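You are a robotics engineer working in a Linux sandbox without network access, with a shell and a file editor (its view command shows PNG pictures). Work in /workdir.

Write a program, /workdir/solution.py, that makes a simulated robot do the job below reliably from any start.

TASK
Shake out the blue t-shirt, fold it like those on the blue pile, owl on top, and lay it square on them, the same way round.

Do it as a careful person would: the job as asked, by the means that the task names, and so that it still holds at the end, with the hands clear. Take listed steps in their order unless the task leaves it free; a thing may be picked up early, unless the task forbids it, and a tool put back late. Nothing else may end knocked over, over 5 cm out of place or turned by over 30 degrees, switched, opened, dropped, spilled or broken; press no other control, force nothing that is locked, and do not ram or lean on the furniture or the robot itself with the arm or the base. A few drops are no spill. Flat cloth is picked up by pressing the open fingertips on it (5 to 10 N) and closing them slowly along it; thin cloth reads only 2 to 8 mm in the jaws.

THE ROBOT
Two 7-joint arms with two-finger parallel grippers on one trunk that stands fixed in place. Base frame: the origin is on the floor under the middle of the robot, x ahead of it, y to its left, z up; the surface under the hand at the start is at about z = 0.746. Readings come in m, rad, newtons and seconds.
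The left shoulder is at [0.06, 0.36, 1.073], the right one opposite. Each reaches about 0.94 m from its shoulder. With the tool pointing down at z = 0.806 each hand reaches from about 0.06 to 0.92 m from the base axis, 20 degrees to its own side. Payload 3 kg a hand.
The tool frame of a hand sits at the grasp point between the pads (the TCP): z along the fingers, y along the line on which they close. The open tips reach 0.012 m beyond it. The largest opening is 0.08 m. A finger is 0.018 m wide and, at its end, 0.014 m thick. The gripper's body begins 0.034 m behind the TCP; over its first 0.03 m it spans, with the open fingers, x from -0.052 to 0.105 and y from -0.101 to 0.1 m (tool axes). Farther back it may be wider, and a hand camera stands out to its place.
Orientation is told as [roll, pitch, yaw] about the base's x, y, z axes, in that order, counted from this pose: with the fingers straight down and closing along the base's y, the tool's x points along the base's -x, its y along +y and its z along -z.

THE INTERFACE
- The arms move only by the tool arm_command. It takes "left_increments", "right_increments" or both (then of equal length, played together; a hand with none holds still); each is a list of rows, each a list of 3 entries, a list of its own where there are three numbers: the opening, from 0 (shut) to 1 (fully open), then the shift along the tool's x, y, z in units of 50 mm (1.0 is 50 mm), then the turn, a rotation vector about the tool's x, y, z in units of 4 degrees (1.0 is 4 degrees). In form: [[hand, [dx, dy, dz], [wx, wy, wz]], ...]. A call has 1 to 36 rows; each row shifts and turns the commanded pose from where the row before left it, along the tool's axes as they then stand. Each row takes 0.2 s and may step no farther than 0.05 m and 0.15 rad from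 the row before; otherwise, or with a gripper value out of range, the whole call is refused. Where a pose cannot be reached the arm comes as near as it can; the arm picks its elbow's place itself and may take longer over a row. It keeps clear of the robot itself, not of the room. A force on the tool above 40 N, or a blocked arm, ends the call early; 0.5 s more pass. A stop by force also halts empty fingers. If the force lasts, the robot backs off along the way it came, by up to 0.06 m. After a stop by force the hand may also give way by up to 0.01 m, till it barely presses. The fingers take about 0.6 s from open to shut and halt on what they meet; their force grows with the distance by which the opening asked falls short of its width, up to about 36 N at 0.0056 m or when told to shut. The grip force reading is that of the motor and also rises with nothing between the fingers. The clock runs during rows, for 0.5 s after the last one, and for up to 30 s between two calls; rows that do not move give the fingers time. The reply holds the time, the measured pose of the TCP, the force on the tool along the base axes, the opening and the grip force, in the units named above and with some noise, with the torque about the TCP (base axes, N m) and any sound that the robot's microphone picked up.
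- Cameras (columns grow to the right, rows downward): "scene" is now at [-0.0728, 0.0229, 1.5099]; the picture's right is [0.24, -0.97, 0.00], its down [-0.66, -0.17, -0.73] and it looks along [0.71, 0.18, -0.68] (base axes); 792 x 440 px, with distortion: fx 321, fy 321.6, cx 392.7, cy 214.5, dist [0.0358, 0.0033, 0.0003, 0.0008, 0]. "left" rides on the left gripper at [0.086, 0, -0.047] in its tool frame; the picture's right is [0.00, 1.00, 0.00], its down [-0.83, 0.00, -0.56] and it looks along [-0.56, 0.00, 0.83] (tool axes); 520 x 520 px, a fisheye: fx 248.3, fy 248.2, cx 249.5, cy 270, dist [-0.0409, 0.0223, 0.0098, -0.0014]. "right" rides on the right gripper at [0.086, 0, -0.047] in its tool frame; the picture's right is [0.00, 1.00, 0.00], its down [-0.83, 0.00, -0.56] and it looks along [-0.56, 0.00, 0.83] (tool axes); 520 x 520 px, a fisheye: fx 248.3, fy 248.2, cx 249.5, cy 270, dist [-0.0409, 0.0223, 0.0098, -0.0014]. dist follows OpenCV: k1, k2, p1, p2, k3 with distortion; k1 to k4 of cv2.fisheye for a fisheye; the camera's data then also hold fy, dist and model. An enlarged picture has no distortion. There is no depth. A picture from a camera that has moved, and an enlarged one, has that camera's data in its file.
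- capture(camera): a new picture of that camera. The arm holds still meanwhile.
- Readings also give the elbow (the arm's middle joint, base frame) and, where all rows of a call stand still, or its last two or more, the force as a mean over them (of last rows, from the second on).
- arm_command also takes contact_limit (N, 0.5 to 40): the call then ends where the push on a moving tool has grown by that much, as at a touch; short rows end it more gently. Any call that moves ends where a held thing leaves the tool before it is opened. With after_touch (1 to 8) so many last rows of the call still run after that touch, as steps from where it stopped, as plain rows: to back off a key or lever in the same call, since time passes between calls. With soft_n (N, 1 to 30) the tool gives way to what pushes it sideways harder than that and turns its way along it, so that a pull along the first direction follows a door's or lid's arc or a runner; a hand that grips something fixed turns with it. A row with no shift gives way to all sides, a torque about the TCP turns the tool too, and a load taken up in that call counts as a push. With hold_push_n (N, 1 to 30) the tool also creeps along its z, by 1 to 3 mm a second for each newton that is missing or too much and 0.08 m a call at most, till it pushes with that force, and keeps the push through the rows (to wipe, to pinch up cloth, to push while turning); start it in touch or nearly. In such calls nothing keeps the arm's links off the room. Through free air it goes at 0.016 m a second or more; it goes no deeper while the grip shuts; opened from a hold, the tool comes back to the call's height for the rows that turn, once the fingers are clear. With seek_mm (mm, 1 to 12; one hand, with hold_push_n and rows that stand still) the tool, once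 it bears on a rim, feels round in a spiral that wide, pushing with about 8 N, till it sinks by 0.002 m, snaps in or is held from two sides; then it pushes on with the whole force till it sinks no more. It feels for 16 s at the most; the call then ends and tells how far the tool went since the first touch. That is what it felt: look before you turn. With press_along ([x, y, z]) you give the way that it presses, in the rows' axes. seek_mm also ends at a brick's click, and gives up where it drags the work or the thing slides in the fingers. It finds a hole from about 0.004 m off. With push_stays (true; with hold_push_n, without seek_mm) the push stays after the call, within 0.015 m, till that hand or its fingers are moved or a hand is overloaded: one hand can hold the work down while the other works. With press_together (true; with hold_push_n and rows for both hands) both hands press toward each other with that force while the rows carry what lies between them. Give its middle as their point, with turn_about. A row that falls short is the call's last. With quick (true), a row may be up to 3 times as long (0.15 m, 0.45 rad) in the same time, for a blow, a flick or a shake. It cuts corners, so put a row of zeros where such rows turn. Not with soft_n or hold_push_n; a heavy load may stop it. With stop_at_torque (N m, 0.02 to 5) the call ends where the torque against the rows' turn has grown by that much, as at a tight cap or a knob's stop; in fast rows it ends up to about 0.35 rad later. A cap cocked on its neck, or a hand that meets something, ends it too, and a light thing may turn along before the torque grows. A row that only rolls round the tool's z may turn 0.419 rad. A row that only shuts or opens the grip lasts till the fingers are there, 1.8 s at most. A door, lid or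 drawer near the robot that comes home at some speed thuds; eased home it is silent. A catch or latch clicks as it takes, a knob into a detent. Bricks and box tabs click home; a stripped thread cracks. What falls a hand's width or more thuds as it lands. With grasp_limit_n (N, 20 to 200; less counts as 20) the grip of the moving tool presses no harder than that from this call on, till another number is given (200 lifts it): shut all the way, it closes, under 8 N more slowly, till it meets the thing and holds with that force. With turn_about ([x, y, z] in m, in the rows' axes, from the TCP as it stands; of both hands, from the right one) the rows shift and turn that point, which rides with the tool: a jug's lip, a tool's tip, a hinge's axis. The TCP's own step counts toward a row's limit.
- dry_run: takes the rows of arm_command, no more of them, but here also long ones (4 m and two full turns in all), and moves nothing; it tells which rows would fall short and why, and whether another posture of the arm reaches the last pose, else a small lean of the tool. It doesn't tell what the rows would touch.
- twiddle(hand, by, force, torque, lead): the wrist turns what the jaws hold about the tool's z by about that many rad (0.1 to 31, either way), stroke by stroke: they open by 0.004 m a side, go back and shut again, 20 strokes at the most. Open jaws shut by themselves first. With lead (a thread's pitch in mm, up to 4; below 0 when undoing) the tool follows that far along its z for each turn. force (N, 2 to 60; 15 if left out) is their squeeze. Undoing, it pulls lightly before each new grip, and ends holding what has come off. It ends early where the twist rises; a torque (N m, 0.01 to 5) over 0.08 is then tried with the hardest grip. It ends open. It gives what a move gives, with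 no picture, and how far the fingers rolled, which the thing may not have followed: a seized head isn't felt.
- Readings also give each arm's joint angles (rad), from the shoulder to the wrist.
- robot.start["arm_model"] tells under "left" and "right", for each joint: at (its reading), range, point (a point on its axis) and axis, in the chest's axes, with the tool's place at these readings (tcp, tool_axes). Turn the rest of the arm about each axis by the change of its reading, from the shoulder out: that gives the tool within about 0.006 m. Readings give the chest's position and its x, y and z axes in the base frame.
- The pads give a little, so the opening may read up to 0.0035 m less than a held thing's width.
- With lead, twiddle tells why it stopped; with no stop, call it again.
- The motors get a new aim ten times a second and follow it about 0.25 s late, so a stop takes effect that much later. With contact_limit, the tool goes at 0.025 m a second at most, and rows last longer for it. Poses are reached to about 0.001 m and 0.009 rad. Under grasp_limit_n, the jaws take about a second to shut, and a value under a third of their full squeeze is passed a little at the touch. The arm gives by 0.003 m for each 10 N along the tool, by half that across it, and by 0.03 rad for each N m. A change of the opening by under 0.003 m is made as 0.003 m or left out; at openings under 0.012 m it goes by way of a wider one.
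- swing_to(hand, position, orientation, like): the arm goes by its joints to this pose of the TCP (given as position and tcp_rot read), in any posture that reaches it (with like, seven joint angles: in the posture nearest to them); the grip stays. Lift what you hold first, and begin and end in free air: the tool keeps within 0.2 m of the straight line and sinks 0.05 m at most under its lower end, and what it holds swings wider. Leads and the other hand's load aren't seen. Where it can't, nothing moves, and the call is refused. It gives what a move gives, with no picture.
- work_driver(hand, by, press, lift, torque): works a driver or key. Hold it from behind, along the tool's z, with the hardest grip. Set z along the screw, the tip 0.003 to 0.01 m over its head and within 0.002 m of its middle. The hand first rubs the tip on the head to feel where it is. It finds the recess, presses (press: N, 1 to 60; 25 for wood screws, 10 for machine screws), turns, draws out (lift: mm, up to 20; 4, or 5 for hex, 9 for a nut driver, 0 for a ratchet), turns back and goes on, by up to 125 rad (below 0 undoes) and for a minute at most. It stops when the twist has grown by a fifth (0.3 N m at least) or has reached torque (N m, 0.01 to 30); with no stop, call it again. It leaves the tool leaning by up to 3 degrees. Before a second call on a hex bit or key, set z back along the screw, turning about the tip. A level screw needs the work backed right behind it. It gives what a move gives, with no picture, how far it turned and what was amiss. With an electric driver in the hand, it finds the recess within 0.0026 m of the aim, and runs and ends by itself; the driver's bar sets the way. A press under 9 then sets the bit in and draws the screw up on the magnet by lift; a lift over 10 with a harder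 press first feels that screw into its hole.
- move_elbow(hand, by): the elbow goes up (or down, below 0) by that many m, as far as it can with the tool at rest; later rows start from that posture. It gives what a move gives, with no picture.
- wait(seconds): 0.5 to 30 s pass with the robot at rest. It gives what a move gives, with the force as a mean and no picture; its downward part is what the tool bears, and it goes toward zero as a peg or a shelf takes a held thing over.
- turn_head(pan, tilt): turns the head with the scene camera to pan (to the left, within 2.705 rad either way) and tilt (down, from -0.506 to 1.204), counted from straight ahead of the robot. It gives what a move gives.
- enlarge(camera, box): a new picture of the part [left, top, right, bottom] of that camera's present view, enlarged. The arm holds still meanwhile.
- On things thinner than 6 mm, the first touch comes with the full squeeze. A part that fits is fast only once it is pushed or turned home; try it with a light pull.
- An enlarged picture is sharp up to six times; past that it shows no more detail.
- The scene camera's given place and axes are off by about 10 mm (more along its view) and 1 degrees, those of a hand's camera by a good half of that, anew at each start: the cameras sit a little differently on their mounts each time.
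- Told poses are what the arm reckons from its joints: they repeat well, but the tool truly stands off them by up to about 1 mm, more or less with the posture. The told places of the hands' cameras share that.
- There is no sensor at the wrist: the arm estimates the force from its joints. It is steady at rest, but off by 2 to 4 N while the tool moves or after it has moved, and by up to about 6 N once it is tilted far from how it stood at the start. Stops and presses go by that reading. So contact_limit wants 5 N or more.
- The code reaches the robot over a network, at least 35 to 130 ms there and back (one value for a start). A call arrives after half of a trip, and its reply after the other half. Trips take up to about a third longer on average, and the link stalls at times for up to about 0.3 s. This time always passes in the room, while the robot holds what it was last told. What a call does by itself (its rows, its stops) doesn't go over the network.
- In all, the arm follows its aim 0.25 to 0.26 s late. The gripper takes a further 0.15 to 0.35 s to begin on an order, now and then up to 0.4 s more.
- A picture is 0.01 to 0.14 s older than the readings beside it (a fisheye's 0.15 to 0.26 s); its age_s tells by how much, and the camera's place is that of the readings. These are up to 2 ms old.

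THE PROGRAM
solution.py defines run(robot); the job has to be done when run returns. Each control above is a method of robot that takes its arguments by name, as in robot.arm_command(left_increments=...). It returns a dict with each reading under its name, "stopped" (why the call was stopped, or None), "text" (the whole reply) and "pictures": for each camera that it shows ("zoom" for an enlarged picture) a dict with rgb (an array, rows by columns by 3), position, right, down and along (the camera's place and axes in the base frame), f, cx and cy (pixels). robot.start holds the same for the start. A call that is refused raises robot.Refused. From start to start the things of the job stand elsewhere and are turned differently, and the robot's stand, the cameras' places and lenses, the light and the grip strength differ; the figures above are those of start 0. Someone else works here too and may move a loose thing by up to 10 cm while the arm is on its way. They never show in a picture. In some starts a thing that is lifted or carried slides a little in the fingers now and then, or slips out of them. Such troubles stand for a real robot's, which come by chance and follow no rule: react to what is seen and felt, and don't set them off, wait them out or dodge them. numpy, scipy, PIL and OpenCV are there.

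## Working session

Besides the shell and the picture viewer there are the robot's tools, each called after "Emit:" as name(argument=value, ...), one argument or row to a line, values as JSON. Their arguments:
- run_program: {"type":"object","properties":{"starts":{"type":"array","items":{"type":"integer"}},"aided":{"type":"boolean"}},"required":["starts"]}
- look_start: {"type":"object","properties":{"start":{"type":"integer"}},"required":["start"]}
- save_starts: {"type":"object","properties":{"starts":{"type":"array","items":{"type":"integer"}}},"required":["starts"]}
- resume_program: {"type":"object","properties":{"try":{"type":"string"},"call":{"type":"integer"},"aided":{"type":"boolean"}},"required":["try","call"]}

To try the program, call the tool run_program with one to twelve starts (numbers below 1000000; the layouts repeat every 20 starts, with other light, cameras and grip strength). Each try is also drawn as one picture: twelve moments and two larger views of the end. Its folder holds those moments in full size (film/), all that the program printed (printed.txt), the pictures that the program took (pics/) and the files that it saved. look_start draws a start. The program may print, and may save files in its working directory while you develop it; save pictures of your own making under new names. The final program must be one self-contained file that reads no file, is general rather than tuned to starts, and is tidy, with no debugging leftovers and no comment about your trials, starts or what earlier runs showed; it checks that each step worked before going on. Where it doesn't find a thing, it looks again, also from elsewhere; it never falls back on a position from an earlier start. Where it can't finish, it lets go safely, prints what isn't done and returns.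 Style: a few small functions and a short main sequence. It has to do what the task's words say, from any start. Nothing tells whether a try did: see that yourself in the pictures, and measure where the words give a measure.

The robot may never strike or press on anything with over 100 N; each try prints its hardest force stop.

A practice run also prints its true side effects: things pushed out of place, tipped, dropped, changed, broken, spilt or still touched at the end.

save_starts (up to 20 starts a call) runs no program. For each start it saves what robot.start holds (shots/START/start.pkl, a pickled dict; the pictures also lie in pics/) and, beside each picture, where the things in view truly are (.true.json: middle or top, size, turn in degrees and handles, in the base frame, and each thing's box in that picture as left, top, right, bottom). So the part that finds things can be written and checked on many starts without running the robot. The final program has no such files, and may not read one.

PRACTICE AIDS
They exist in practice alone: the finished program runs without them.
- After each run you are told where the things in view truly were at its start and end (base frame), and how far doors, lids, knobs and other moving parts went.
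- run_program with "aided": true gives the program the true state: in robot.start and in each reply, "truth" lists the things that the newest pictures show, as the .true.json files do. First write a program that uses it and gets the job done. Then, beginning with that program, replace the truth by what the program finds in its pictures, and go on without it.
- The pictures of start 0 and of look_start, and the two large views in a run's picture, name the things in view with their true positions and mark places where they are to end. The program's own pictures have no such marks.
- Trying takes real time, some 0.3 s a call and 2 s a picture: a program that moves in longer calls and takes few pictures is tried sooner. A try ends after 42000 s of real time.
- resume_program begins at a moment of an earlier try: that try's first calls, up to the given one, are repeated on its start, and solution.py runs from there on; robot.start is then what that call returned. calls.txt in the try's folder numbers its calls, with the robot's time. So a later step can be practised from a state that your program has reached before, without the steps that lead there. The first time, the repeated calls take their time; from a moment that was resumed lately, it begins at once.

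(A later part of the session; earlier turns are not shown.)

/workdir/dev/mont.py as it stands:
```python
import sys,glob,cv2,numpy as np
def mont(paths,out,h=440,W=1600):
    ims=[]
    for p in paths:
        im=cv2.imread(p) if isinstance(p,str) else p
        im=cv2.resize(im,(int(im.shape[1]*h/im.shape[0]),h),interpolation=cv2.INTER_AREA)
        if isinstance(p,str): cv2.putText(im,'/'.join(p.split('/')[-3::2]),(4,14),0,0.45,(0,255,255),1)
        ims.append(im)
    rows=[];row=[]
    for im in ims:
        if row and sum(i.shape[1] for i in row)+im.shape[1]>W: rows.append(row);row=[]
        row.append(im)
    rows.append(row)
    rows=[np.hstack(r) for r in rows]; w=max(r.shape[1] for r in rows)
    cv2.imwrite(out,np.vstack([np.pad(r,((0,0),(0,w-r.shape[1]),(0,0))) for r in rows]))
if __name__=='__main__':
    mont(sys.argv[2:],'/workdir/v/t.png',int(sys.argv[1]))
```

Emit:
run_program(
  starts=[96,97,98,99,100,101,102,103,104,105,106,107],
  aided=true,
)

```text
start 96: the program crashed; ended at 497 s after 209 calls; force stops 0; side effects: none; picture: runs/027_start96/film.png
truly, at the start (base frame, m): blue t-shirt middle [0.736, 0.172, 0.774], its own corners (two of the hem, then the upper outer ends) [[0.659, 0.193, 0.743], [0.731, 0.178, 0.743], [0.751, 0.063, 0.743], [0.709, 0.262, 0.743]], the middle of its top edge [0.808, 0.123, 0.747], 20% lying open; blue album page middle [0.612, -0.155, 0.756], turned -90.0 degrees; yellow album page middle [0.7, -0.155, 0.756], turned -90.0 degrees; purple album page middle [0.524, -0.155, 0.756], turned -90.0 degrees; spacer strip middle [0.662, -0.25, 0.755], turned -90.0 degrees; spacer strip middle [0.662, -0.3, 0.755], turned -90.0 degrees; spacer strip middle [0.662, -0.35, 0.755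], turned -90.0 degrees; album back cover middle [0.552, -0.35, 0.767], turned -90.0 degrees; album leaflet middle [0.913, -0.35, 0.873], turned -90.0 degrees
truly, at the end (base frame, m): blue t-shirt middle [0.406, 0.769, 0.796], its own corners (two of the hem, then the upper outer ends) [[0.453, 0.813, 0.794], [0.483, 0.661, 0.778], [0.449, 0.716, 0.802], [0.391, 0.862, 0.812]], the middle of its top edge [0.512, 0.801, 0.785], 30% lying open; album back cover middle [0.552, -0.35, 0.767], turned -90.0 degrees; purple album page middle [0.524, -0.155, 0.756], turned -90.0 degrees
Not done: the hands didn't get through with the shirt
Traceback (most recent call last):
  File "solution.py", line 816, in run
    patiently(lay_on_pile, table)
    ~~~~~~~~~^^^^^^^^^^^^^^^^^^^^
  File "solution.py", line 791, in patiently
    return step(table, *arguments)
  File "solution.py", line 865, in lay_on_pile
    _lay(table)
    ~~~~^^^^^^^
  File "solution.py", line 770, in lay_on_pile
    carry(table, [hand(pile, side - 0.02, high), hand(pile, -0.02, high), hand(pile, inner + 0.018, top + 0.012, 0)], step=0.025)
    ~~~~~^^^^^^^^^^^^^^^^^^^^^^^^^^^^^^^^^^^^^^^^^^^^^^^^^^^^^^^^^^^^^^^^^^^^^^^^^^^^^^^^^^^^^^^^^^^^^^^^^^^^^^^^^^^^^^^^^^^^^^^^
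  File "solution.py", line 571, in carry
    raise Trouble("the hands didn't get through with the shirt")
<run_path>.Trouble: the hands didn't get through with the shirt

During handling of the above exception, another exception occurred:

Traceback (most recent call last):
  File "solution.py", line 821, in run
    snap(table.shirt(table.near), "trouble")  #D
         ~~~~~~~~~~~^^^^^^^^^^^^
  File "solution.py", line 429, in shirt
    raise Trouble("the shirt wasn't found")
<run_path>.Trouble: the shirt wasn't found

start 97: the program ran to its end; ended at 472 s after 200 calls; force stops 0; side effects: none; picture: runs/027_start97/film.png
truly, at the start (base frame, m): blue t-shirt middle [0.756, 0.151, 0.774], its own corners (two of the hem, then the upper outer ends) [[0.68, 0.175, 0.743], [0.751, 0.156, 0.743], [0.767, 0.041, 0.743], [0.732, 0.242, 0.743]], the middle of its top edge [0.826, 0.1, 0.747], 21% lying open; purple album page middle [0.574, -0.155, 0.756], turned -90.0 degrees; blue album page middle [0.662, -0.155, 0.756], turned -90.0 degrees; spacer strip middle [0.712, -0.25, 0.755], turned -90.0 degrees; yellow album page middle [0.75, -0.155, 0.756], turned -90.0 degrees; spacer strip middle [0.712, -0.3, 0.755], turned -90.0 degrees; album back cover middle [0.602, -0.35, 0.767], turned -90.0 degrees; spacer strip middle [0.712, -0.35, 0.755], turned -90.0 degrees
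truly, at the end (base frame, m): blue t-shirt middle [0.458, 0.77, 0.798], its own corners (two of the hem, then the upper outer ends) [[0.494, 0.81, 0.795], [0.493, 0.76, 0.794], [0.489, 0.727, 0.792], [0.479, 0.781, 0.796]], the middle of its top edge [0.572, 0.777, 0.786], 26% lying open; folded blue t-shirt middle [0.469, 0.772, 0.773], turned -89.0 degrees; folded blue t-shirt middle [0.479, 0.776, 0.752], turned -92.0 degrees; album back cover middle [0.602, -0.35, 0.767], turned -90.0 degrees; yellow napkin middle [0.712, 0.733, 0.766], its own corners [[0.738, 0.83, 0.768], [0.705, 0.728, 0.742], [0.766, 0.634, 0.742], [0.778, 0.799, 0.742]], 29% lying open; purple album page middle [0.574, -0.155, 0.756], turned -90.0 degrees; spacer strip middle [0.712, -0.35, 0.755], turned -90.0 degrees; spacer strip middle [0.712, -0.3, 0.755], turned -90.0 degrees; spacer strip middle [0.712, -0.25, 0.755], turned -90.0 degrees; blue album page middle [0.662, -0.155, 0.756], turned -90.0 degrees

start 98: the program ran to its end; ended at 413 s after 170 calls; force stops 0; side effects: none; picture: runs/027_start98/film.png
truly, at the start (base frame, m): blue t-shirt middle [0.718, 0.1, 0.774], its own corners (two of the hem, then the upper outer ends) [[0.639, 0.103, 0.743], [0.711, 0.104, 0.743], [0.758, -0.003, 0.743], [0.67, 0.182, 0.743]], the middle of its top edge [0.799, 0.07, 0.747], 21% lying open; blue album page middle [0.612, -0.205, 0.756], turned -90.0 degrees; spacer strip middle [0.662, -0.3, 0.755], turned -90.0 degrees; purple album page middle [0.524, -0.205, 0.756], turned -90.0 degrees; spacer strip middle [0.662, -0.35, 0.755], turned -90.0 degrees; yellow album page middle [0.7, -0.205, 0.756], turned -90.0 degrees; spacer strip middle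 [0.662, -0.4, 0.755], turned -90.0 degrees; album back cover middle [0.552, -0.4, 0.767], turned -90.0 degrees; album leaflet middle [0.913, -0.4, 0.873], turned -90.0 degrees
truly, at the end (base frame, m): blue t-shirt middle [0.68, 0.144, 0.761], its own corners (two of the hem, then the upper outer ends) [[0.732, 0.162, 0.756], [0.708, 0.133, 0.759], [0.712, 0.093, 0.755], [0.696, 0.181, 0.759]], the middle of its top edge [0.767, 0.144, 0.789], 22% lying open; album back cover middle [0.552, -0.4, 0.767], turned -90.0 degrees; purple album page middle [0.524, -0.205, 0.756], turned -90.0 degrees
Not done: the folded shirt isn't neat

start 99: the program ran to its end; ended at 511 s after 216 calls; force stops 0; side effects: none; picture: runs/027_start99/film.png
truly, at the start (base frame, m): blue t-shirt middle [0.665, 0.108, 0.774], its own corners (two of the hem, then the upper outer ends) [[0.588, 0.128, 0.743], [0.659, 0.113, 0.743], [0.681, -0.001, 0.743], [0.637, 0.198, 0.743]], the middle of its top edge [0.737, 0.06, 0.747], 21% lying open; blue album page middle [0.612, -0.205, 0.756], turned -90.0 degrees; yellow album page middle [0.7, -0.205, 0.756], turned -90.0 degrees; purple album page middle [0.524, -0.205, 0.756], turned -90.0 degrees; spacer strip middle [0.662, -0.3, 0.755], turned -90.0 degrees; spacer strip middle [0.662, -0.35, 0.755], turned -90.0 degrees; spacer strip middle [0.662, -0.4, 0.755], turned -90.0 degrees; album back cover middle [0.552, -0.4, 0.767], turned -90.0 degrees; album leaflet middle [0.913, -0.4, 0.873], turned -90.0 degrees
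truly, at the end (base frame, m): blue t-shirt middle [0.403, 0.726, 0.797], its own corners (two of the hem, then the upper outer ends) [[0.446, 0.768, 0.799], [0.48, 0.677, 0.793], [0.427, 0.674, 0.794], [0.427, 0.725, 0.792]], the middle of its top edge [0.513, 0.715, 0.785], 28% lying open; folded blue t-shirt middle [0.418, 0.724, 0.773], turned -89.0 degrees; folded blue t-shirt middle [0.428, 0.728, 0.752], turned -92.0 degrees; album back cover middle [0.552, -0.4, 0.767], turned -90.0 degrees; purple album page middle [0.524, -0.205, 0.756], turned -90.0 degrees; yellow napkin middle [0.662, 0.683, 0.766], its own corners [[0.688, 0.78, 0.768], [0.655, 0.678, 0.742], [0.716, 0.584, 0.742], [0.728, 0.749, 0.742]], 29% lying open; blue album page middle [0.612, -0.205, 0.756], turned -90.0 degrees; spacer strip middle [0.662, -0.35, 0.755], turned -90.0 degrees; spacer strip middle [0.662, -0.3, 0.755], turned -90.0 degrees; spacer strip middle [0.662, -0.4, 0.755], turned -90.0 degrees; yellow album page middle [0.7, -0.205, 0.756], turned -90.0 degrees

start 100: the program ran to its end; ended at 504 s after 211 calls; force stops 0; side effects: none; picture: runs/027_start100/film.png
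truly, at the start (base frame, m): blue t-shirt middle [0.692, 0.244, 0.774], its own corners (two of the hem, then the upper outer ends) [[0.616, 0.222, 0.743], [0.684, 0.246, 0.743], [0.762, 0.159, 0.743], [0.621, 0.306, 0.743]], the middle of its top edge [0.779, 0.24, 0.747], 20% lying open; purple album page middle [0.524, -0.055, 0.756], turned -90.0 degrees; blue album page middle [0.612, -0.055, 0.756], turned -90.0 degrees; album back cover middle [0.552, -0.25, 0.767], turned -90.0 degrees; spacer strip middle [0.662, -0.15, 0.755], turned -90.0 degrees; yellow album page middle [0.7, -0.055, 0.756], turned -90.0 degrees; spacer strip middle [0.662, -0.2, 0.755], turned -90.0 degrees; spacer strip middle [0.662, -0.25, 0.755], turned -90.0 degrees
truly, at the end (base frame, m): blue t-shirt middle [0.407, 0.872, 0.798], its own corners (two of the hem, then the upper outer ends) [[0.409, 0.954, 0.79], [0.469, 0.874, 0.801], [0.424, 0.796, 0.804], [0.388, 0.952, 0.795]], the middle of its top edge [0.521, 0.879, 0.787], 27% lying open; folded blue t-shirt middle [0.418, 0.878, 0.773], turned -90.0 degrees; folded blue t-shirt middle [0.429, 0.881, 0.752], turned -92.0 degrees; album back cover middle [0.552, -0.25, 0.767], turned -90.0 degrees; yellow napkin middle [0.662, 0.833, 0.766], its own corners [[0.688, 0.93, 0.768], [0.655, 0.828, 0.742], [0.716, 0.734, 0.742], [0.728, 0.899, 0.742]], 29% lying open; spacer strip middle [0.662, -0.25, 0.755], turned -90.0 degrees; spacer strip middle [0.662, -0.2, 0.755], turned -90.0 degrees; purple album page middle [0.524, -0.055, 0.756], turned -90.0 degrees; spacer strip middle [0.662, -0.15, 0.755], turned -90.0 degrees

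start 101: the program ran to its end; ended at 453 s after 201 calls; force stops 0; side effects: none; picture: runs/027_start101/film.png
truly, at the start (base frame, m): blue t-shirt middle [0.709, 0.25, 0.774], its own corners (two of the hem, then the upper outer ends) [[0.633, 0.228, 0.743], [0.702, 0.252, 0.743], [0.779, 0.164, 0.743], [0.639, 0.313, 0.743]], the middle of its top edge [0.796, 0.246, 0.747], 20% lying open; purple album page middle [0.524, -0.055, 0.756], turned -90.0 degrees; blue album page middle [0.612, -0.055, 0.756], turned -90.0 degrees; spacer strip middle [0.662, -0.15, 0.755], turned -90.0 degrees; album back cover middle [0.552, -0.25, 0.767], turned -90.0 degrees; spacer strip middle [0.662, -0.2, 0.755], turned -90.0 degrees; yellow album page middle [0.7, -0.055, 0.756], turned -90.0 degrees; spacer strip middle [0.662, -0.25, 0.755], turned -90.0 degrees
truly, at the end (base frame, m): blue t-shirt middle [0.674, 0.292, 0.76], its own corners (two of the hem, then the upper outer ends) [[0.781, 0.362, 0.746], [0.69, 0.257, 0.757], [0.743, 0.317, 0.749], [0.671, 0.352, 0.759]], the middle of its top edge [0.787, 0.324, 0.765], 27% lying open; album back cover middle [0.552, -0.25, 0.767], turned -90.0 degrees; spacer strip middle [0.662, -0.25, 0.755], turned -90.0 degrees; spacer strip middle [0.662, -0.2, 0.755], turned -90.0 degrees; purple album page middle [0.524, -0.055, 0.756], turned -90.0 degrees; spacer strip middle [0.662, -0.15, 0.755], turned -90.0 degrees
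Not done: the hands didn't get through with the shirt

start 102: the program ran to its end; ended at 509 s after 214 calls; force stops 0; side effects: none; picture: runs/027_start102/film.png
truly, at the start (base frame, m): blue t-shirt middle [0.707, 0.176, 0.774], its own corners (two of the hem, then the upper outer ends) [[0.632, 0.15, 0.743], [0.7, 0.178, 0.743], [0.782, 0.095, 0.743], [0.633, 0.235, 0.743]], the middle of its top edge [0.794, 0.177, 0.747], 21% lying open; purple album page middle [0.524, -0.155, 0.756], turned -90.0 degrees; blue album page middle [0.612, -0.155, 0.756], turned -90.0 degrees; spacer strip middle [0.662, -0.25, 0.755], turned -90.0 degrees; yellow album page middle [0.7, -0.155, 0.756], turned -90.0 degrees; spacer strip middle [0.662, -0.3, 0.755], turned -90.0 degrees; album back cover middle [0.552, -0.35, 0.767], turned -90.0 degrees; spacer strip middle [0.662, -0.35, 0.755], turned -90.0 degrees
truly, at the end (base frame, m): blue t-shirt middle [0.409, 0.796, 0.797], its own corners (two of the hem, then the upper outer ends) [[0.463, 0.824, 0.793], [0.453, 0.771, 0.794], [0.41, 0.742, 0.802], [0.405, 0.836, 0.803]], the middle of its top edge [0.526, 0.851, 0.78], 28% lying open; folded blue t-shirt middle [0.418, 0.774, 0.773], turned -89.0 degrees; folded blue t-shirt middle [0.428, 0.778, 0.752], turned -92.0 degrees; album back cover middle [0.552, -0.35, 0.767], turned -90.0 degrees; yellow napkin middle [0.662, 0.734, 0.766], its own corners [[0.687, 0.83, 0.768], [0.654, 0.729, 0.742], [0.716, 0.634, 0.742], [0.728, 0.8, 0.742]], 29% lying open; purple album page middle [0.524, -0.155, 0.756], turned -90.0 degrees; spacer strip middle [0.662, -0.35, 0.755], turned -90.0 degrees; spacer strip middle [0.662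, -0.3, 0.755], turned -90.0 degrees; spacer strip middle [0.662, -0.25, 0.755], turned -90.0 degrees; blue album page middle [0.612, -0.155, 0.756], turned -90.0 degrees; yellow album page middle [0.7, -0.155, 0.756], turned -90.0 degrees

start 103: the program ran to its end; ended at 507 s after 217 calls; force stops 0; side effects: none; picture: runs/027_start103/film.png
truly, at the start (base frame, m): blue t-shirt middle [0.691, -0.021, 0.774], its own corners (two of the hem, then the upper outer ends) [[0.613, -0.037, 0.743], [0.683, -0.018, 0.743], [0.754, -0.111, 0.743], [0.625, 0.047, 0.743]], the middle of its top edge [0.777, -0.031, 0.747], 20% lying open; blue album page middle [0.662, -0.305, 0.756], turned -90.0 degrees; purple album page middle [0.574, -0.305, 0.756], turned -90.0 degrees; yellow album page middle [0.75, -0.305, 0.756], turned -90.0 degrees; spacer strip middle [0.712, -0.4, 0.755], turned -90.0 degrees; spacer strip middle [0.712, -0.45, 0.755], turned -90.0 degrees; album back cover middle [0.602, -0.5, 0.767], turned -90.0 degrees; spacer strip middle [0.712, -0.5, 0.755], turned -90.0 degrees
truly, at the end (base frame, m): blue t-shirt middle [0.458, 0.621, 0.798], its own corners (two of the hem, then the upper outer ends) [[0.501, 0.67, 0.803], [0.51, 0.612, 0.799], [0.474, 0.52, 0.788], [0.453, 0.716, 0.787]], the middle of its top edge [0.57, 0.649, 0.785], 28% lying open; folded blue t-shirt middle [0.469, 0.626, 0.773], turned -89.0 degrees; folded blue t-shirt middle [0.479, 0.629, 0.752], turned -92.0 degrees; purple album page middle [0.574, -0.305, 0.756], turned -90.0 degrees; yellow napkin middle [0.712, 0.584, 0.766], its own corners [[0.737, 0.68, 0.768], [0.704, 0.579, 0.742], [0.766, 0.484, 0.742], [0.778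, 0.65, 0.742]], 29% lying open; album back cover middle [0.602, -0.5, 0.767], turned -90.0 degrees; blue album page middle [0.662, -0.305, 0.756], turned -90.0 degrees; spacer strip middle [0.712, -0.4, 0.755], turned -90.0 degrees; spacer strip middle [0.712, -0.45, 0.755], turned -90.0 degrees; spacer strip middle [0.712, -0.5, 0.755], turned -90.0 degrees; yellow album page middle [0.75, -0.305, 0.756], turned -90.0 degrees

start 104: the program ran to its end; ended at 528 s after 229 calls; force stops 0; side effects: none; picture: runs/027_start104/film.png
truly, at the start (base frame, m): blue t-shirt middle [0.684, 0.168, 0.774], its own corners (two of the hem, then the upper outer ends) [[0.612, 0.134, 0.743], [0.677, 0.169, 0.743], [0.767, 0.095, 0.743], [0.605, 0.219, 0.743]], the middle of its top edge [0.77, 0.178, 0.747], 20% lying open; purple album page middle [0.524, -0.155, 0.756], turned -90.0 degrees; blue album page middle [0.612, -0.155, 0.756], turned -90.0 degrees; yellow album page middle [0.7, -0.155, 0.756], turned -90.0 degrees; spacer strip middle [0.662, -0.25, 0.755], turned -90.0 degrees; album back cover middle [0.552, -0.35, 0.767], turned -90.0 degrees
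truly, at the end (base frame, m): blue t-shirt middle [0.405, 0.766, 0.801], its own corners (two of the hem, then the upper outer ends) [[0.44, 0.819, 0.801], [0.434, 0.737, 0.798], [0.434, 0.744, 0.801], [0.415, 0.768, 0.801]], the middle of its top edge [0.49, 0.777, 0.785], 26% lying open; folded blue t-shirt middle [0.418, 0.773, 0.773], turned -89.0 degrees; album back cover middle [0.552, -0.35, 0.767], turned -90.0 degrees; purple album page middle [0.524, -0.155, 0.756], turned -90.0 degrees; yellow napkin middle [0.662, 0.734, 0.766], its own corners [[0.687, 0.83, 0.768], [0.654, 0.729, 0.742], [0.716, 0.634, 0.742], [0.728, 0.8, 0.742]], 29% lying open; spacer strip middle [0.662, -0.35, 0.755], turned -90.0 degrees; spacer strip middle [0.662, -0.3, 0.755], turned -90.0 degrees; spacer strip middle [0.662, -0.25, 0.755], turned -90.0 degrees; blue album page middle [0.612, -0.155, 0.756], turned -90.0 degrees; yellow album page middle [0.7, -0.155, 0.756], turned -90.0 degrees

start 105: the program ran to its end; ended at 468 s after 196 calls; force stops 0; side effects: none; picture: runs/027_start105/film.png
truly, at the start (base frame, m): blue t-shirt middle [0.683, 0.061, 0.774], its own corners (two of the hem, then the upper outer ends) [[0.604, 0.054, 0.743], [0.676, 0.064, 0.743], [0.735, -0.037, 0.743], [0.626, 0.136, 0.743]], the middle of its top edge [0.767, 0.04, 0.747], 21% lying open; purple album page middle [0.524, -0.255, 0.756], turned -90.0 degrees; blue album page middle [0.612, -0.255, 0.756], turned -90.0 degrees; yellow album page middle [0.7, -0.255, 0.756], turned -90.0 degrees; spacer strip middle [0.662, -0.35, 0.755], turned -90.0 degrees; spacer strip middle [0.662, -0.4, 0.755], turned -90.0 degrees; album back cover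 middle [0.552, -0.45, 0.767], turned -90.0 degrees; spacer strip middle [0.662, -0.45, 0.755], turned -90.0 degrees
truly, at the end (base frame, m): blue t-shirt middle [0.408, 0.669, 0.798], its own corners (two of the hem, then the upper outer ends) [[0.439, 0.719, 0.797], [0.461, 0.667, 0.8], [0.391, 0.576, 0.799], [0.43, 0.696, 0.8]], the middle of its top edge [0.519, 0.68, 0.785], 27% lying open; folded blue t-shirt middle [0.418, 0.675, 0.773], turned -89.0 degrees; purple album page middle [0.524, -0.255, 0.756], turned -90.0 degrees; album back cover middle [0.552, -0.45, 0.767], turned -90.0 degrees; blue album page middle [0.612, -0.255, 0.756], turned -90.0 degrees; yellow napkin middle [0.662, 0.634, 0.766], its own corners [[0.687, 0.73, 0.768], [0.654, 0.629, 0.742], [0.716, 0.534, 0.742], [0.728, 0.7, 0.742]], 29% lying open; spacer strip middle [0.662, -0.35, 0.755], turned -90.0 degrees; spacer strip middle [0.662, -0.4, 0.755], turned -90.0 degrees; spacer strip middle [0.662, -0.45, 0.755], turned -90.0 degrees; yellow album page middle [0.7, -0.255, 0.756], turned -90.0 degrees

start 106: the program ran to its end; ended at 390 s after 166 calls; force stops 0; side effects: none; picture: runs/027_start106/film.png
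truly, at the start (base frame, m): blue t-shirt middle [0.728, 0.149, 0.774], its own corners (two of the hem, then the upper outer ends) [[0.649, 0.153, 0.743], [0.722, 0.153, 0.743], [0.767, 0.046, 0.743], [0.682, 0.231, 0.743]], the middle of its top edge [0.809, 0.117, 0.747], 21% lying open; yellow album page middle [0.7, -0.155, 0.756], turned -90.0 degrees; blue album page middle [0.612, -0.155, 0.756], turned -90.0 degrees; spacer strip middle [0.662, -0.25, 0.755], turned -90.0 degrees; purple album page middle [0.524, -0.155, 0.756], turned -90.0 degrees; spacer strip middle [0.662, -0.3, 0.755], turned -90.0 degrees; spacer strip middle [0.662, -0.35, 0.755], turned -90.0 degrees; album back cover middle [0.552, -0.35, 0.767], turned -90.0 degrees; album leaflet middle [0.913, -0.35, 0.873], turned -90.0 degrees
truly, at the end (base frame, m): blue t-shirt middle [0.536, 0.162, 0.751], its own corners (two of the hem, then the upper outer ends) [[0.724, 0.173, 0.755], [0.736, 0.143, 0.763], [0.442, 0.133, 0.775], [0.438, 0.198, 0.754]], the middle of its top edge [0.352, 0.194, 0.744], 48% lying open; album back cover middle [0.552, -0.35, 0.767], turned -90.0 degrees; purple album page middle [0.524, -0.155, 0.756], turned -90.0 degrees; spacer strip middle [0.662, -0.35, 0.755], turned -90.0 degrees; spacer strip middle [0.662, -0.3, 0.755], turned -90.0 degrees; spacer strip middle [0.662, -0.25, 0.755], turned -90.0 degrees; blue album page middle [0.612, -0.155, 0.756], turned -90.0 degrees; yellow album page middle [0.7, -0.155, 0.756], turned -90.0 degrees
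Not done: the hands didn't get through with the shirt

start 107: the program ran to its end; ended at 500 s after 217 calls; force stops 0; side effects: none; picture: runs/027_start107/film.png
truly, at the start (base frame, m): blue t-shirt middle [0.676, 0.015, 0.774], its own corners (two of the hem, then the upper outer ends) [[0.597, 0.012, 0.743], [0.669, 0.019, 0.743], [0.724, -0.084, 0.743], [0.622, 0.093, 0.743]], the middle of its top edge [0.76, -0.009, 0.747], 20% lying open; blue album page middle [0.612, -0.305, 0.756], turned -90.0 degrees; purple album page middle [0.524, -0.305, 0.756], turned -90.0 degrees; yellow album page middle [0.7, -0.305, 0.756], turned -90.0 degrees; spacer strip middle [0.662, -0.4, 0.755], turned -90.0 degrees; spacer strip middle [0.662, -0.45, 0.755], turned -90.0 degrees; spacer strip middle [0.662, -0.5, 0.755], turned -90.0 degrees; album back cover middle [0.552, -0.5, 0.767], turned -90.0 degrees
truly, at the end (base frame, m): blue t-shirt middle [0.413, 0.616, 0.797], its own corners (two of the hem, then the upper outer ends) [[0.467, 0.647, 0.799], [0.468, 0.597, 0.795], [0.46, 0.538, 0.796], [0.408, 0.697, 0.797]], the middle of its top edge [0.518, 0.637, 0.788], 27% lying open; folded blue t-shirt middle [0.419, 0.624, 0.773], turned -89.0 degrees; purple album page middle [0.524, -0.305, 0.756], turned -90.0 degrees; album back cover middle [0.552, -0.5, 0.767], turned -90.0 degrees; blue album page middle [0.612, -0.305, 0.756], turned -90.0 degrees; yellow napkin middle [0.662, 0.583, 0.766], its own corners [[0.688, 0.68, 0.768], [0.655, 0.578, 0.742], [0.716, 0.484, 0.742], [0.728, 0.649, 0.742]], 29% lying open; spacer strip middle [0.662, -0.4, 0.755], turned -90.0 degrees; spacer strip middle [0.662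, -0.45, 0.755], turned -90.0 degrees; spacer strip middle [0.662, -0.5, 0.755], turned -90.0 degrees; yellow album page middle [0.7, -0.305, 0.756], turned -90.0 degrees
```

```bash
cd /workdir/dev
grep -h FLAT ../runs/027_start*/log.txt | sort -s -k3,3 | cut -c6-; grep -h STEREO ../runs/027_start*/log.txt | cut -c1-70; for s in 96 101 106; do echo == $s; grep -B7 TROUBLE ../runs/027_start$s/log.txt | cut -c1-330; done
```

```text
100 A 0.238,-0.205,0.224,-0.172,0.771 0.0041,0.1409 0.012,-0.039 0.09
101 A 0.188,-0.166,0.136,-0.107,0.777 0.0031,0.1215 -0.013,-0.009 -0.01
102 A 0.218,-0.235,0.187,-0.234,0.769 0.0024,0.1421 0.009,-0.028 0.06
103 A 0.206,-0.236,0.169,-0.227,0.764 0.0033,0.1431 -0.004,-0.010 0.01
104 A 0.219,-0.226,0.195,-0.208,0.771 0.0024,0.1428 -0.007,-0.020 0.06
105 A 0.204,-0.204,0.164,-0.190,0.771 0.0031,0.1407 -0.004,0.003 -0.01
106 A 0.206,-0.204,0.167,-0.181,0.773 0.0032,0.1403 -0.003,-0.011 0.01
96 A 0.214,-0.237,0.173,-0.231,0.769 0.0049,0.1443 -0.006,-0.010 0.03
96 A 0.208,-0.207,0.169,-0.195,0.773 0.0040,0.1396 -0.003,-0.008 0.00
98 A 0.214,-0.214,0.181,-0.200,0.774 0.0033,0.1412 -0.003,-0.005 0.01
99 A 0.216,-0.236,0.176,-0.226,0.766 0.0033,0.1429 -0.000,0.001 -0.01
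101 B 0.197,-0.170,0.154,-0.119,0.771 0.0037,0.1232 0.000,0.001 -0.05
102 B 0.208,-0.241,0.164,-0.236,0.770 0.0024,0.1410 -0.005,-0.002 -0.01
104 B 0.221,-0.217,0.194,-0.190,0.771 0.0039,0.1411 0.003,-0.026 0.07
105 B 0.236,-0.234,0.211,-0.227,0.772 0.0029,0.1463 -0.010,-0.006 0.02
107 B 0.216,-0.215,0.192,-0.214,0.774 0.0031,0.1415 -0.001,-0.009 -0.00
96 B 0.216,-0.227,0.174,-0.216,0.766 0.0040,0.1415 -0.004,-0.003 -0.01
97 B 0.244,-0.186,0.230,-0.174,0.779 0.0028,0.1357 0.005,-0.041 0.13
99 B 0.223,-0.244,0.202,-0.235,0.770 0.0041,0.1454 -0.001,-0.008 0.01
100 C 0.214,-0.213,0.182,-0.202,0.774 0.0043,0.1381 -0.001,-0.014 0.02
100 C 0.218,-0.192,0.184,-0.155,0.774 0.0040,0.1378 0.005,-0.021 0.05
102 C 0.218,-0.211,0.187,-0.188,0.770 0.0027,0.1410 0.005,-0.017 0.03
103 C 0.233,-0.219,0.220,-0.210,0.772 0.0028,0.1438 -0.001,-0.004 0.00
103 C 0.220,-0.216,0.183,-0.205,0.770 0.0035,0.1422 0.003,0.003 -0.02
105 C 0.205,-0.195,0.160,-0.182,0.775 0.0031,0.1388 -0.001,-0.002 -0.01
106 C 0.215,-0.213,0.181,-0.206,0.771 0.0022,0.1412 -0.008,-0.015 0.04
106 C 0.211,-0.195,0.172,-0.173,0.773 0.0034,0.1381 0.004,-0.024 0.06
97 C 0.220,-0.184,0.180,-0.151,0.768 0.0036,0.1370 0.006,-0.028 0.08
97 C 0.221,-0.181,0.182,-0.152,0.771 0.0027,0.1376 0.007,-0.023 0.07
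98 C 0.216,-0.226,0.192,-0.216,0.771 0.0022,0.1438 -0.010,0.002 -0.00
101 D 0.191,-0.164,0.146,-0.110,0.775 0.0037,0.1231 -0.008,-0.005 -0.03
103 D 0.206,-0.222,0.168,-0.212,0.769 0.0035,0.1421 0.004,0.005 -0.03
104 D 0.220,-0.239,0.194,-0.231,0.771 0.0030,0.1442 -0.009,-0.020 0.05
106 D 0.209,-0.202,0.172,-0.189,0.773 0.0030,0.1398 0.005,-0.018 0.04
107 D 0.222,-0.241,0.213,-0.230,0.773 0.0027,0.1442 -0.014,0.002 0.01
96 D 0.221,-0.226,0.185,-0.216,0.769 0.0029,0.1427 -0.004,-0.013 0.04
98 D 0.215,-0.202,0.178,-0.183,0.770 0.0034,0.1407 -0.005,-0.004 0.00
99 D 0.246,-0.238,0.226,-0.228,0.763 0.0041,0.1466 -0.011,-0.007 0.02
100 E 0.240,-0.187,0.225,-0.144,0.774 0.0029,0.1368 -0.009,-0.016 0.04
101 E 0.189,-0.149,0.149,-0.095,0.774 0.0031,0.1174 0.000,-0.016 0.01
102 E 0.217,-0.246,0.177,-0.237,0.771 0.0020,0.1432 -0.003,-0.015 0.03
104 E 0.217,-0.240,0.185,-0.235,0.769 0.0033,0.1440 0.005,-0.022 0.04
104 E 0.217,-0.204,0.182,-0.169,0.769 0.0032,0.1394 0.002,-0.019 0.04
105 E 0.246,-0.247,0.226,-0.238,0.766 0.0033,0.1492 -0.006,-0.010 0.03
107 E 0.214,-0.231,0.186,-0.229,0.774 0.0029,0.1426 -0.001,-0.006 0.02
107 E 0.214,-0.230,0.186,-0.225,0.773 0.0024,0.1421 -0.001,-0.013 0.02
96 E 0.214,-0.241,0.171,-0.231,0.762 0.0033,0.1424 0.002,-0.012 0.02
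97 E 0.223,-0.231,0.192,-0.236,0.770 0.0029,0.1434 -0.002,-0.038 0.11
98 E 0.215,-0.208,0.173,-0.192,0.771 0.0029,0.1397 0.003,-0.001 -0.01
99 E 0.218,-0.239,0.186,-0.230,0.771 0.0028,0.1441 0.003,-0.009 0.02
100 F 0.210,-0.202,0.189,-0.169,0.780 0.0047,0.1358 0.003,-0.029 0.07
101 F 0.201,-0.158,0.194,-0.103,0.777 0.0020,0.1157 0.003,-0.024 0.02
103 F 0.204,-0.220,0.167,-0.207,0.772 0.0034,0.1413 -0.004,-0.015 0.02
105 F 0.204,-0.193,0.169,-0.179,0.773 0.0027,0.1370 -0.002,-0.004 0.01
106 F 0.224,-0.216,0.189,-0.195,0.771 0.0031,0.1445 -0.001,-0.016 0.03
97 F 0.221,-0.242,0.179,-0.236,0.767 0.0032,0.1433 0.004,-0.020 0.06
98 F 0.213,-0.222,0.181,-0.200,0.772 0.0031,0.1424 -0.014,-0.005 0.01
101 G 0.134,-0.193,0.091,-0.122,0.778 0.0050,0.1121 0.005,0.057 -0.09
102 G 0.230,-0.235,0.210,-0.226,0.772 0.0020,0.1449 -0.010,-0.013 0.02
104 G 0.219,-0.238,0.192,-0.232,0.772 0.0032,0.1424 0.001,-0.025 0.05
106 G 0.212,-0.203,0.176,-0.184,0.773 0.0035,0.1397 0.002,-0.020 0.04
107 G 0.221,-0.241,0.207,-0.232,0.772 0.0029,0.1454 -0.009,-0.014 0.03
96 G 0.212,-0.208,0.171,-0.198,0.770 0.0030,0.1399 -0.007,0.000 -0.02
98 G 0.218,-0.202,0.180,-0.185,0.771 0.0035,0.1403 -0.003,-0.010 0.01
99 G 0.236,-0.246,0.210,-0.236,0.767 0.0041,0.1462 -0.009,0.005 -0.01
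100 H 0.217,-0.187,0.186,-0.142,0.772 0.0036,0.1342 -0.006,-0.006 -0.02
102 H 0.212,-0.219,0.172,-0.193,0.770 0.0026,0.1412 0.001,-0.015 0.02
103 H 0.222,-0.219,0.201,-0.202,0.782 0.0019,0.1441 -0.011,-0.004 0.02
105 H 0.202,-0.247,0.158,-0.235,0.767 0.0033,0.1433 -0.006,0.010 -0.03
107 H 0.212,-0.234,0.175,-0.227,0.775 0.0025,0.1421 0.001,-0.004 -0.00
97 H 0.210,-0.234,0.172,-0.237,0.769 0.0030,0.1412 0.006,-0.031 0.08
99 H 0.213,-0.212,0.172,-0.192,0.769 0.0033,0.1415 0.001,-0.004 0.01
STEREO before 203 0.83 [0.408, 0.872, 0.799] 0.397,0.886
STEREO after 209 0.821 [0.407, 0.872, 0.798] 0.397,0.886
STEREO before 207 0.834 [0.407, 0.772, 0.8] 0.418,0.774
STEREO after 212 0.847 [0.409, 0.796, 0.797] 0.418,0.774
STEREO before 202 0.831 [0.458, 0.619, 0.799] 0.470,0.634
STEREO after 215 0.822 [0.458, 0.621, 0.798] 0.470,0.634
STEREO before 212 0.838 [0.405, 0.766, 0.801] 0.415,0.792
STEREO after 227 0.838 [0.405, 0.766, 0.801] 0.415,0.792
STEREO before 189 0.84 [0.408, 0.668, 0.8] 0.407,0.690
STEREO after 194 0.822 [0.408, 0.669, 0.798] 0.407,0.690
STEREO before 202 0.831 [0.413, 0.615, 0.798] 0.406,0.631
STEREO after 215 0.821 [0.413, 0.616, 0.797] 0.406,0.631
STEREO before 193 0.833 [0.458, 0.77, 0.8] 0.461,0.794
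STEREO after 198 0.825 [0.458, 0.77, 0.798] 0.461,0.794
STEREO before 201 0.833 [0.404, 0.725, 0.798] 0.412,0.745
STEREO after 214 0.819 [0.403, 0.726, 0.797] 0.412,0.745
== 96
[189 arm 61s t=472]  l:0.412,0.552,0.794 0.02,-0.00,-0.12 F-0,-1,-1 w7.8 e1.32 q-2.5,-0.5,2.1
[190 arm 68s t=476]  l:0.408,0.826,0.825 0.02,0.00,-0.02 F1,-0,0 w7.8 e1.02 q-2.9,-1.7,1.6
[191 mov 15s t=477]  l:0.408,0.826,0.825 0.02,0.00,-0.02 F0,-0,0 w7.8 e1.03 q-2.9,-1.7,1.6
[192 arm 12s t=477]  l:0.408,0.826,0.825 0.02,0.00,-0.02 F0,0,-0 w7.8 e1.03 q-2.9,-1.7,1.6
[193 mov 13s t=478]  l:0.408,0.826,0.825 0.02,0.00,-0.02 F0,-1,-0 w7.8 e1.03 q-2.9,-1.7,1.6
[194 arm 13s t=479]  l:0.408,0.827,0.824 0.01,0.00,-0.01 F-0,-0,-1 w7.8 e1.02 q-2.9,-1.7,1.6
[195 mov 17s t=480]  l:0.408,0.827,0.824 0.01,0.00,-0.01 F-0,-0,-1 w7.8 e1.03 q-2.9,-1.7,1.6
TROUBLE the hands didn't get through with the shirt
== 101
[187 mov 11s t=435]  r:0.702,0.226,0.879 1.64,0.04,0.49 F-2,2,-0 w6.0 e1.07 q0.5,1.4,0.6
[188 arm 8s t=436]  l:0.701,0.372,0.873 -1.49,-0.38,-0.18 F-2,-0,1 w5.4 e1.25 q-0.3,0.8,0.3 r:0.703,0.226,0.880 1.64,0.04,0.49 F-2,2,0 w6.0 e1.07 q0.5,1.4,0.6
[189 mov 9s t=437]  l:0.701,0.372,0.873 -1.49,-0.38,-0.18 F-2,-0,1 w5.4 e1.25 q-0.3,0.8,0.3
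[190 mov 8s t=438]  r:0.703,0.226,0.880 1.64,0.04,0.49 F-2,2,0 w6.0 e1.07 q0.5,1.4,0.6
[191 arm 11s t=439]  l:0.702,0.372,0.872 -1.49,-0.38,-0.18 F-2,-0,1 w5.4 e1.24 q-0.3,0.8,0.3 r:0.704,0.225,0.879 1.64,0.04,0.49 F-0,0,1 w6.0 e1.06 q0.5,1.4,0.5
[192 mov 9s t=440]  l:0.702,0.372,0.873 -1.49,-0.38,-0.18 F-2,-0,1 w5.4 e1.24 q-0.3,0.8,0.3
[193 mov 9s t=440]  r:0.704,0.226,0.879 1.64,0.04,0.49 F-0,0,1 w6.0 e1.06 q0.5,1.4,0.5
TROUBLE the hands didn't get through with the shirt
== 106
[155 arm 2s t=364]  l:0.584,0.358,0.974 -1.12,-0.00,-0.00 F-1,0,1 w79.9 e1.36 q-1.7,-0.4,1.7 r:0.534,-0.039,0.974 0.89,-0.00,0.00 F0,1,-0 w45.4 e1.32 q-1.4,-0.6,1.8
[156 arm 16s t=369]  l:0.388,0.256,0.766 -1.69,0.03,-0.16 F-0,-2,-1 w45.1 e1.35 q-0.3,0.3,0.4 r:0.375,0.113,0.766 1.44,0.06,0.14 F0,1,0 w45.4 e1.25 q-1.4,-0.8,2.4
[157 arm 37s t=372]  l:0.389,0.256,0.759 -1.69,0.03,-0.15 F0,0,4 w44.8 e1.34 q-0.2,0.4,0.3 r:0.376,0.114,0.758 1.44,0.07,0.14 F1,2,4 w44.8 e1.25 q-1.4,-0.8,2.4
[158 arm 22s t=373]  l:0.389,0.256,0.758 -1.69,0.03,-0.15 F1,-0,7 w44.8 e1.34 q-0.2,0.4,0.3 r:0.376,0.114,0.758 1.44,0.07,0.14 F0,2,5 w44.8 e1.25 q-1.4,-0.8,2.4
[159 arm 100s t=379]  l:0.390,0.256,0.758 -1.69,0.04,-0.15 F3,-2,6 w4.9 e1.34 q-0.2,0.4,0.3 r:0.377,0.114,0.758 1.45,0.07,0.14 F-0,0,6 w6.5 e1.24 q-1.4,-0.8,2.4
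grab [4.9, 6.5]
[160 arm 16s t=380] stopped in row 2 (right hand): the arm was blocked; the commanded pose is now the measured one l:0.389,0.255,0.759 -1.69,0.03,-0.15 F1,-2,0 w4.6 e1.34 q-0.2,0.4,0.3 r:0.377,0.114,0.759 1.45,0.07,0.14 F-0,2,1 w6.2 e1.24 q-1.4,-0.8,2.4
TROUBLE the hands didn't get through with the shirt
```

```bash
cd /workdir/dev; grep -E '^\[(17[89]|18[0-9]) ' ../runs/027_start96/log.txt | cut -c1-230; echo; grep -E '^\[(14[0-9]|15[0-5]) ' ../runs/027_start106/log.txt | sed -E 's/F[-0-9,]+ w[0-9.]+ //g' | cut -c1-200;  echo; grep -E '^\[(18[0-6]) ' ../runs/027_start101/log.txt | sed -E 's/F[-0-9,]+ w[0-9.]+ //g' | cut -c1-250; python3 - <<'E'
import glob,cv2,re
from mont import mont
ims=[]
for s,pat in ((101,'heap|lay1|flat|strip'),(98,'strip|cross'),(96,'strip|cross')):
    fs=[f for f in sorted(glob.glob(f'../runs/027_start{s}/snap*.png')) if re.search(pat,f.split('/')[-1])]
    if s==101: fs=[f for i,f in enumerate(fs) if 'flat' not in f or f in [g for g in fs if 'flat' in g][::5]]
    ims+=[cv2.imread(f) for f in fs]
mont(ims,'/workdir/v/t.png',320,1620)
E
```

```text
[178 arm 2s t=446]  l:0.457,0.799,1.063 -0.00,-0.30,-0.00 F-1,0,1 w79.9 e1.33 q-1.7,0.5,1.1
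[179 cap 1s t=446] taken
[180 arm 2s t=451]  l:0.478,0.112,1.043 -0.00,-0.30,-0.00 F-0,1,0 w79.9 e1.39 q-1.9,0.0,2.4
[181 cap 1s t=451] taken
[182 swi 2s t=456]  l:0.478,0.112,1.042 -0.00,-0.30,-0.00 F-0,1,0 w79.9 e1.39 q-1.9,-0.0,2.4
[183 arm 6s t=458]  l:0.400,0.199,0.771 0.02,-0.00,-0.12 F0,-1,-0 w68.0 e1.34 q-1.9,-0.4,2.5
[184 arm 20s t=460]  l:0.400,0.198,0.761 0.02,-0.00,-0.12 F1,1,3 w67.8 e1.33 q-1.9,-0.4,2.5
[185 arm 23s t=462]  l:0.401,0.197,0.760 0.02,-0.00,-0.12 F0,1,6 w67.8 e1.33 q-1.9,-0.4,2.5
[186 arm 12s t=463]  l:0.400,0.197,0.760 0.02,-0.00,-0.13 F1,0,4 w67.8 e1.33 q-1.9,-0.5,2.5
[187 arm 42s t=465] stopped in row 7 (left hand): the held thing left the tool; the commanded pose is now the measured one l:0.401,0.171,0.764 0.02,0.01,-0.12 F-0,1,6 w14.3 e1.33 q-1.8,-0.5,2.5
[188 arm 35s t=467]  l:0.402,0.170,0.764 0.02,0.01,-0.12 F0,-1,8 w8.1 e1.33 q-1.8,-0.5,2.5
[189 arm 61s t=472]  l:0.412,0.552,0.794 0.02,-0.00,-0.12 F-0,-1,-1 w7.8 e1.32 q-2.5,-0.5,2.1

[140 arm 33s t=340]  l:0.435,0.172,0.770 -0.14,-0.06,-0.34 e1.27 q-1.5,-0.8,2.1
[141 arm 17s t=341]  l:0.435,0.172,0.771 -0.14,-0.05,-0.34 e1.27 q-1.5,-0.8,2.1
[142 arm 14s t=342]  l:0.441,0.205,0.864 -0.14,-0.05,-0.34 e1.33 q-1.3,-0.6,1.6
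[143 arm 4s t=345]  l:0.613,0.126,1.142 0.00,-0.30,-0.00 e1.29 q-1.9,-0.7,1.8
[144 cap 1s t=345] taken
[145 arm 8s t=349]  l:0.692,-0.002,0.766 -0.14,0.00,0.00 e1.11 q-2.0,-1.3,2.1
[146 arm 21s t=350]  l:0.693,-0.001,0.756 -0.14,0.00,0.00 e1.10 q-2.0,-1.3,2.2
[147 arm 16s t=352]  l:0.693,-0.001,0.756 -0.14,0.01,0.01 e1.10 q-2.0,-1.3,2.2
[148 arm 30s t=354]  l:0.719,0.126,0.768 -0.14,-0.06,-0.35 e1.15 q-2.2,-1.2,2.3
[149 arm 17s t=355]  l:0.719,0.126,0.768 -0.14,-0.06,-0.35 e1.15 q-2.2,-1.2,2.3
[150 arm 14s t=356]  l:0.724,0.160,0.862 -0.14,-0.06,-0.35 e1.20 q-2.2,-1.0,2.1
[151 arm 3s t=359]  l:0.623,0.151,1.143 0.00,-0.30,-0.00 e1.29 q-1.9,-0.7,1.8
[152 cap 1s t=359] taken
[153 arm 1s t=361]  l:0.615,0.161,1.142 -0.00,-0.30,0.00 e1.30 q-1.9,-0.7,1.7
[154 cap 1s t=361] taken
[155 arm 2s t=364]  l:0.584,0.358,0.974 -1.12,-0.00,-0.00 e1.36 q-1.7,-0.4,1.7 r:0.534,-0.039,0.974 0.89,-0.00,0.00 e1.32 q-1.4,-0.6,1.8

[180 arm 2s t=416]  l:0.560,0.488,0.974 -0.92,0.00,-0.00 e1.31 q-1.7,0.7,1.6 r:0.592,0.090,0.975 1.07,-0.00,-0.01 e1.29 q0.4,0.6,0.4
[181 arm 11s t=421]  l:0.397,0.348,0.766 -1.50,0.06,-0.15 e1.35 q-0.5,0.3,0.6 r:0.391,0.205,0.766 1.65,0.04,0.16 e1.24 q0.6,0.8,0.4
[182 arm 30s t=422]  l:0.397,0.348,0.760 -1.50,0.06,-0.15 e1.35 q-0.5,0.4,0.6 r:0.391,0.206,0.760 1.65,0.04,0.16 e1.23 q0.6,0.8,0.4
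[183 arm 31s t=424]  l:0.397,0.347,0.758 -1.50,0.06,-0.15 e1.34 q-0.5,0.4,0.6 r:0.392,0.207,0.758 1.65,0.04,0.16 e1.23 q0.6,0.8,0.4
[184 arm 100s t=430]  l:0.398,0.348,0.758 -1.50,0.06,-0.15 e1.34 q-0.5,0.4,0.6 r:0.392,0.207,0.759 1.65,0.05,0.17 e1.23 q0.6,0.8,0.4
[185 arm 59s t=433]  l:0.701,0.372,0.868 -1.49,-0.38,-0.18 e1.24 q-0.3,0.8,0.3 r:0.702,0.227,0.880 1.64,0.04,0.49 e1.04 q0.6,1.5,0.6
[186 mov 9s t=434]  l:0.701,0.372,0.868 -1.49,-0.38,-0.18 e1.24 q-0.3,0.8,0.3
```

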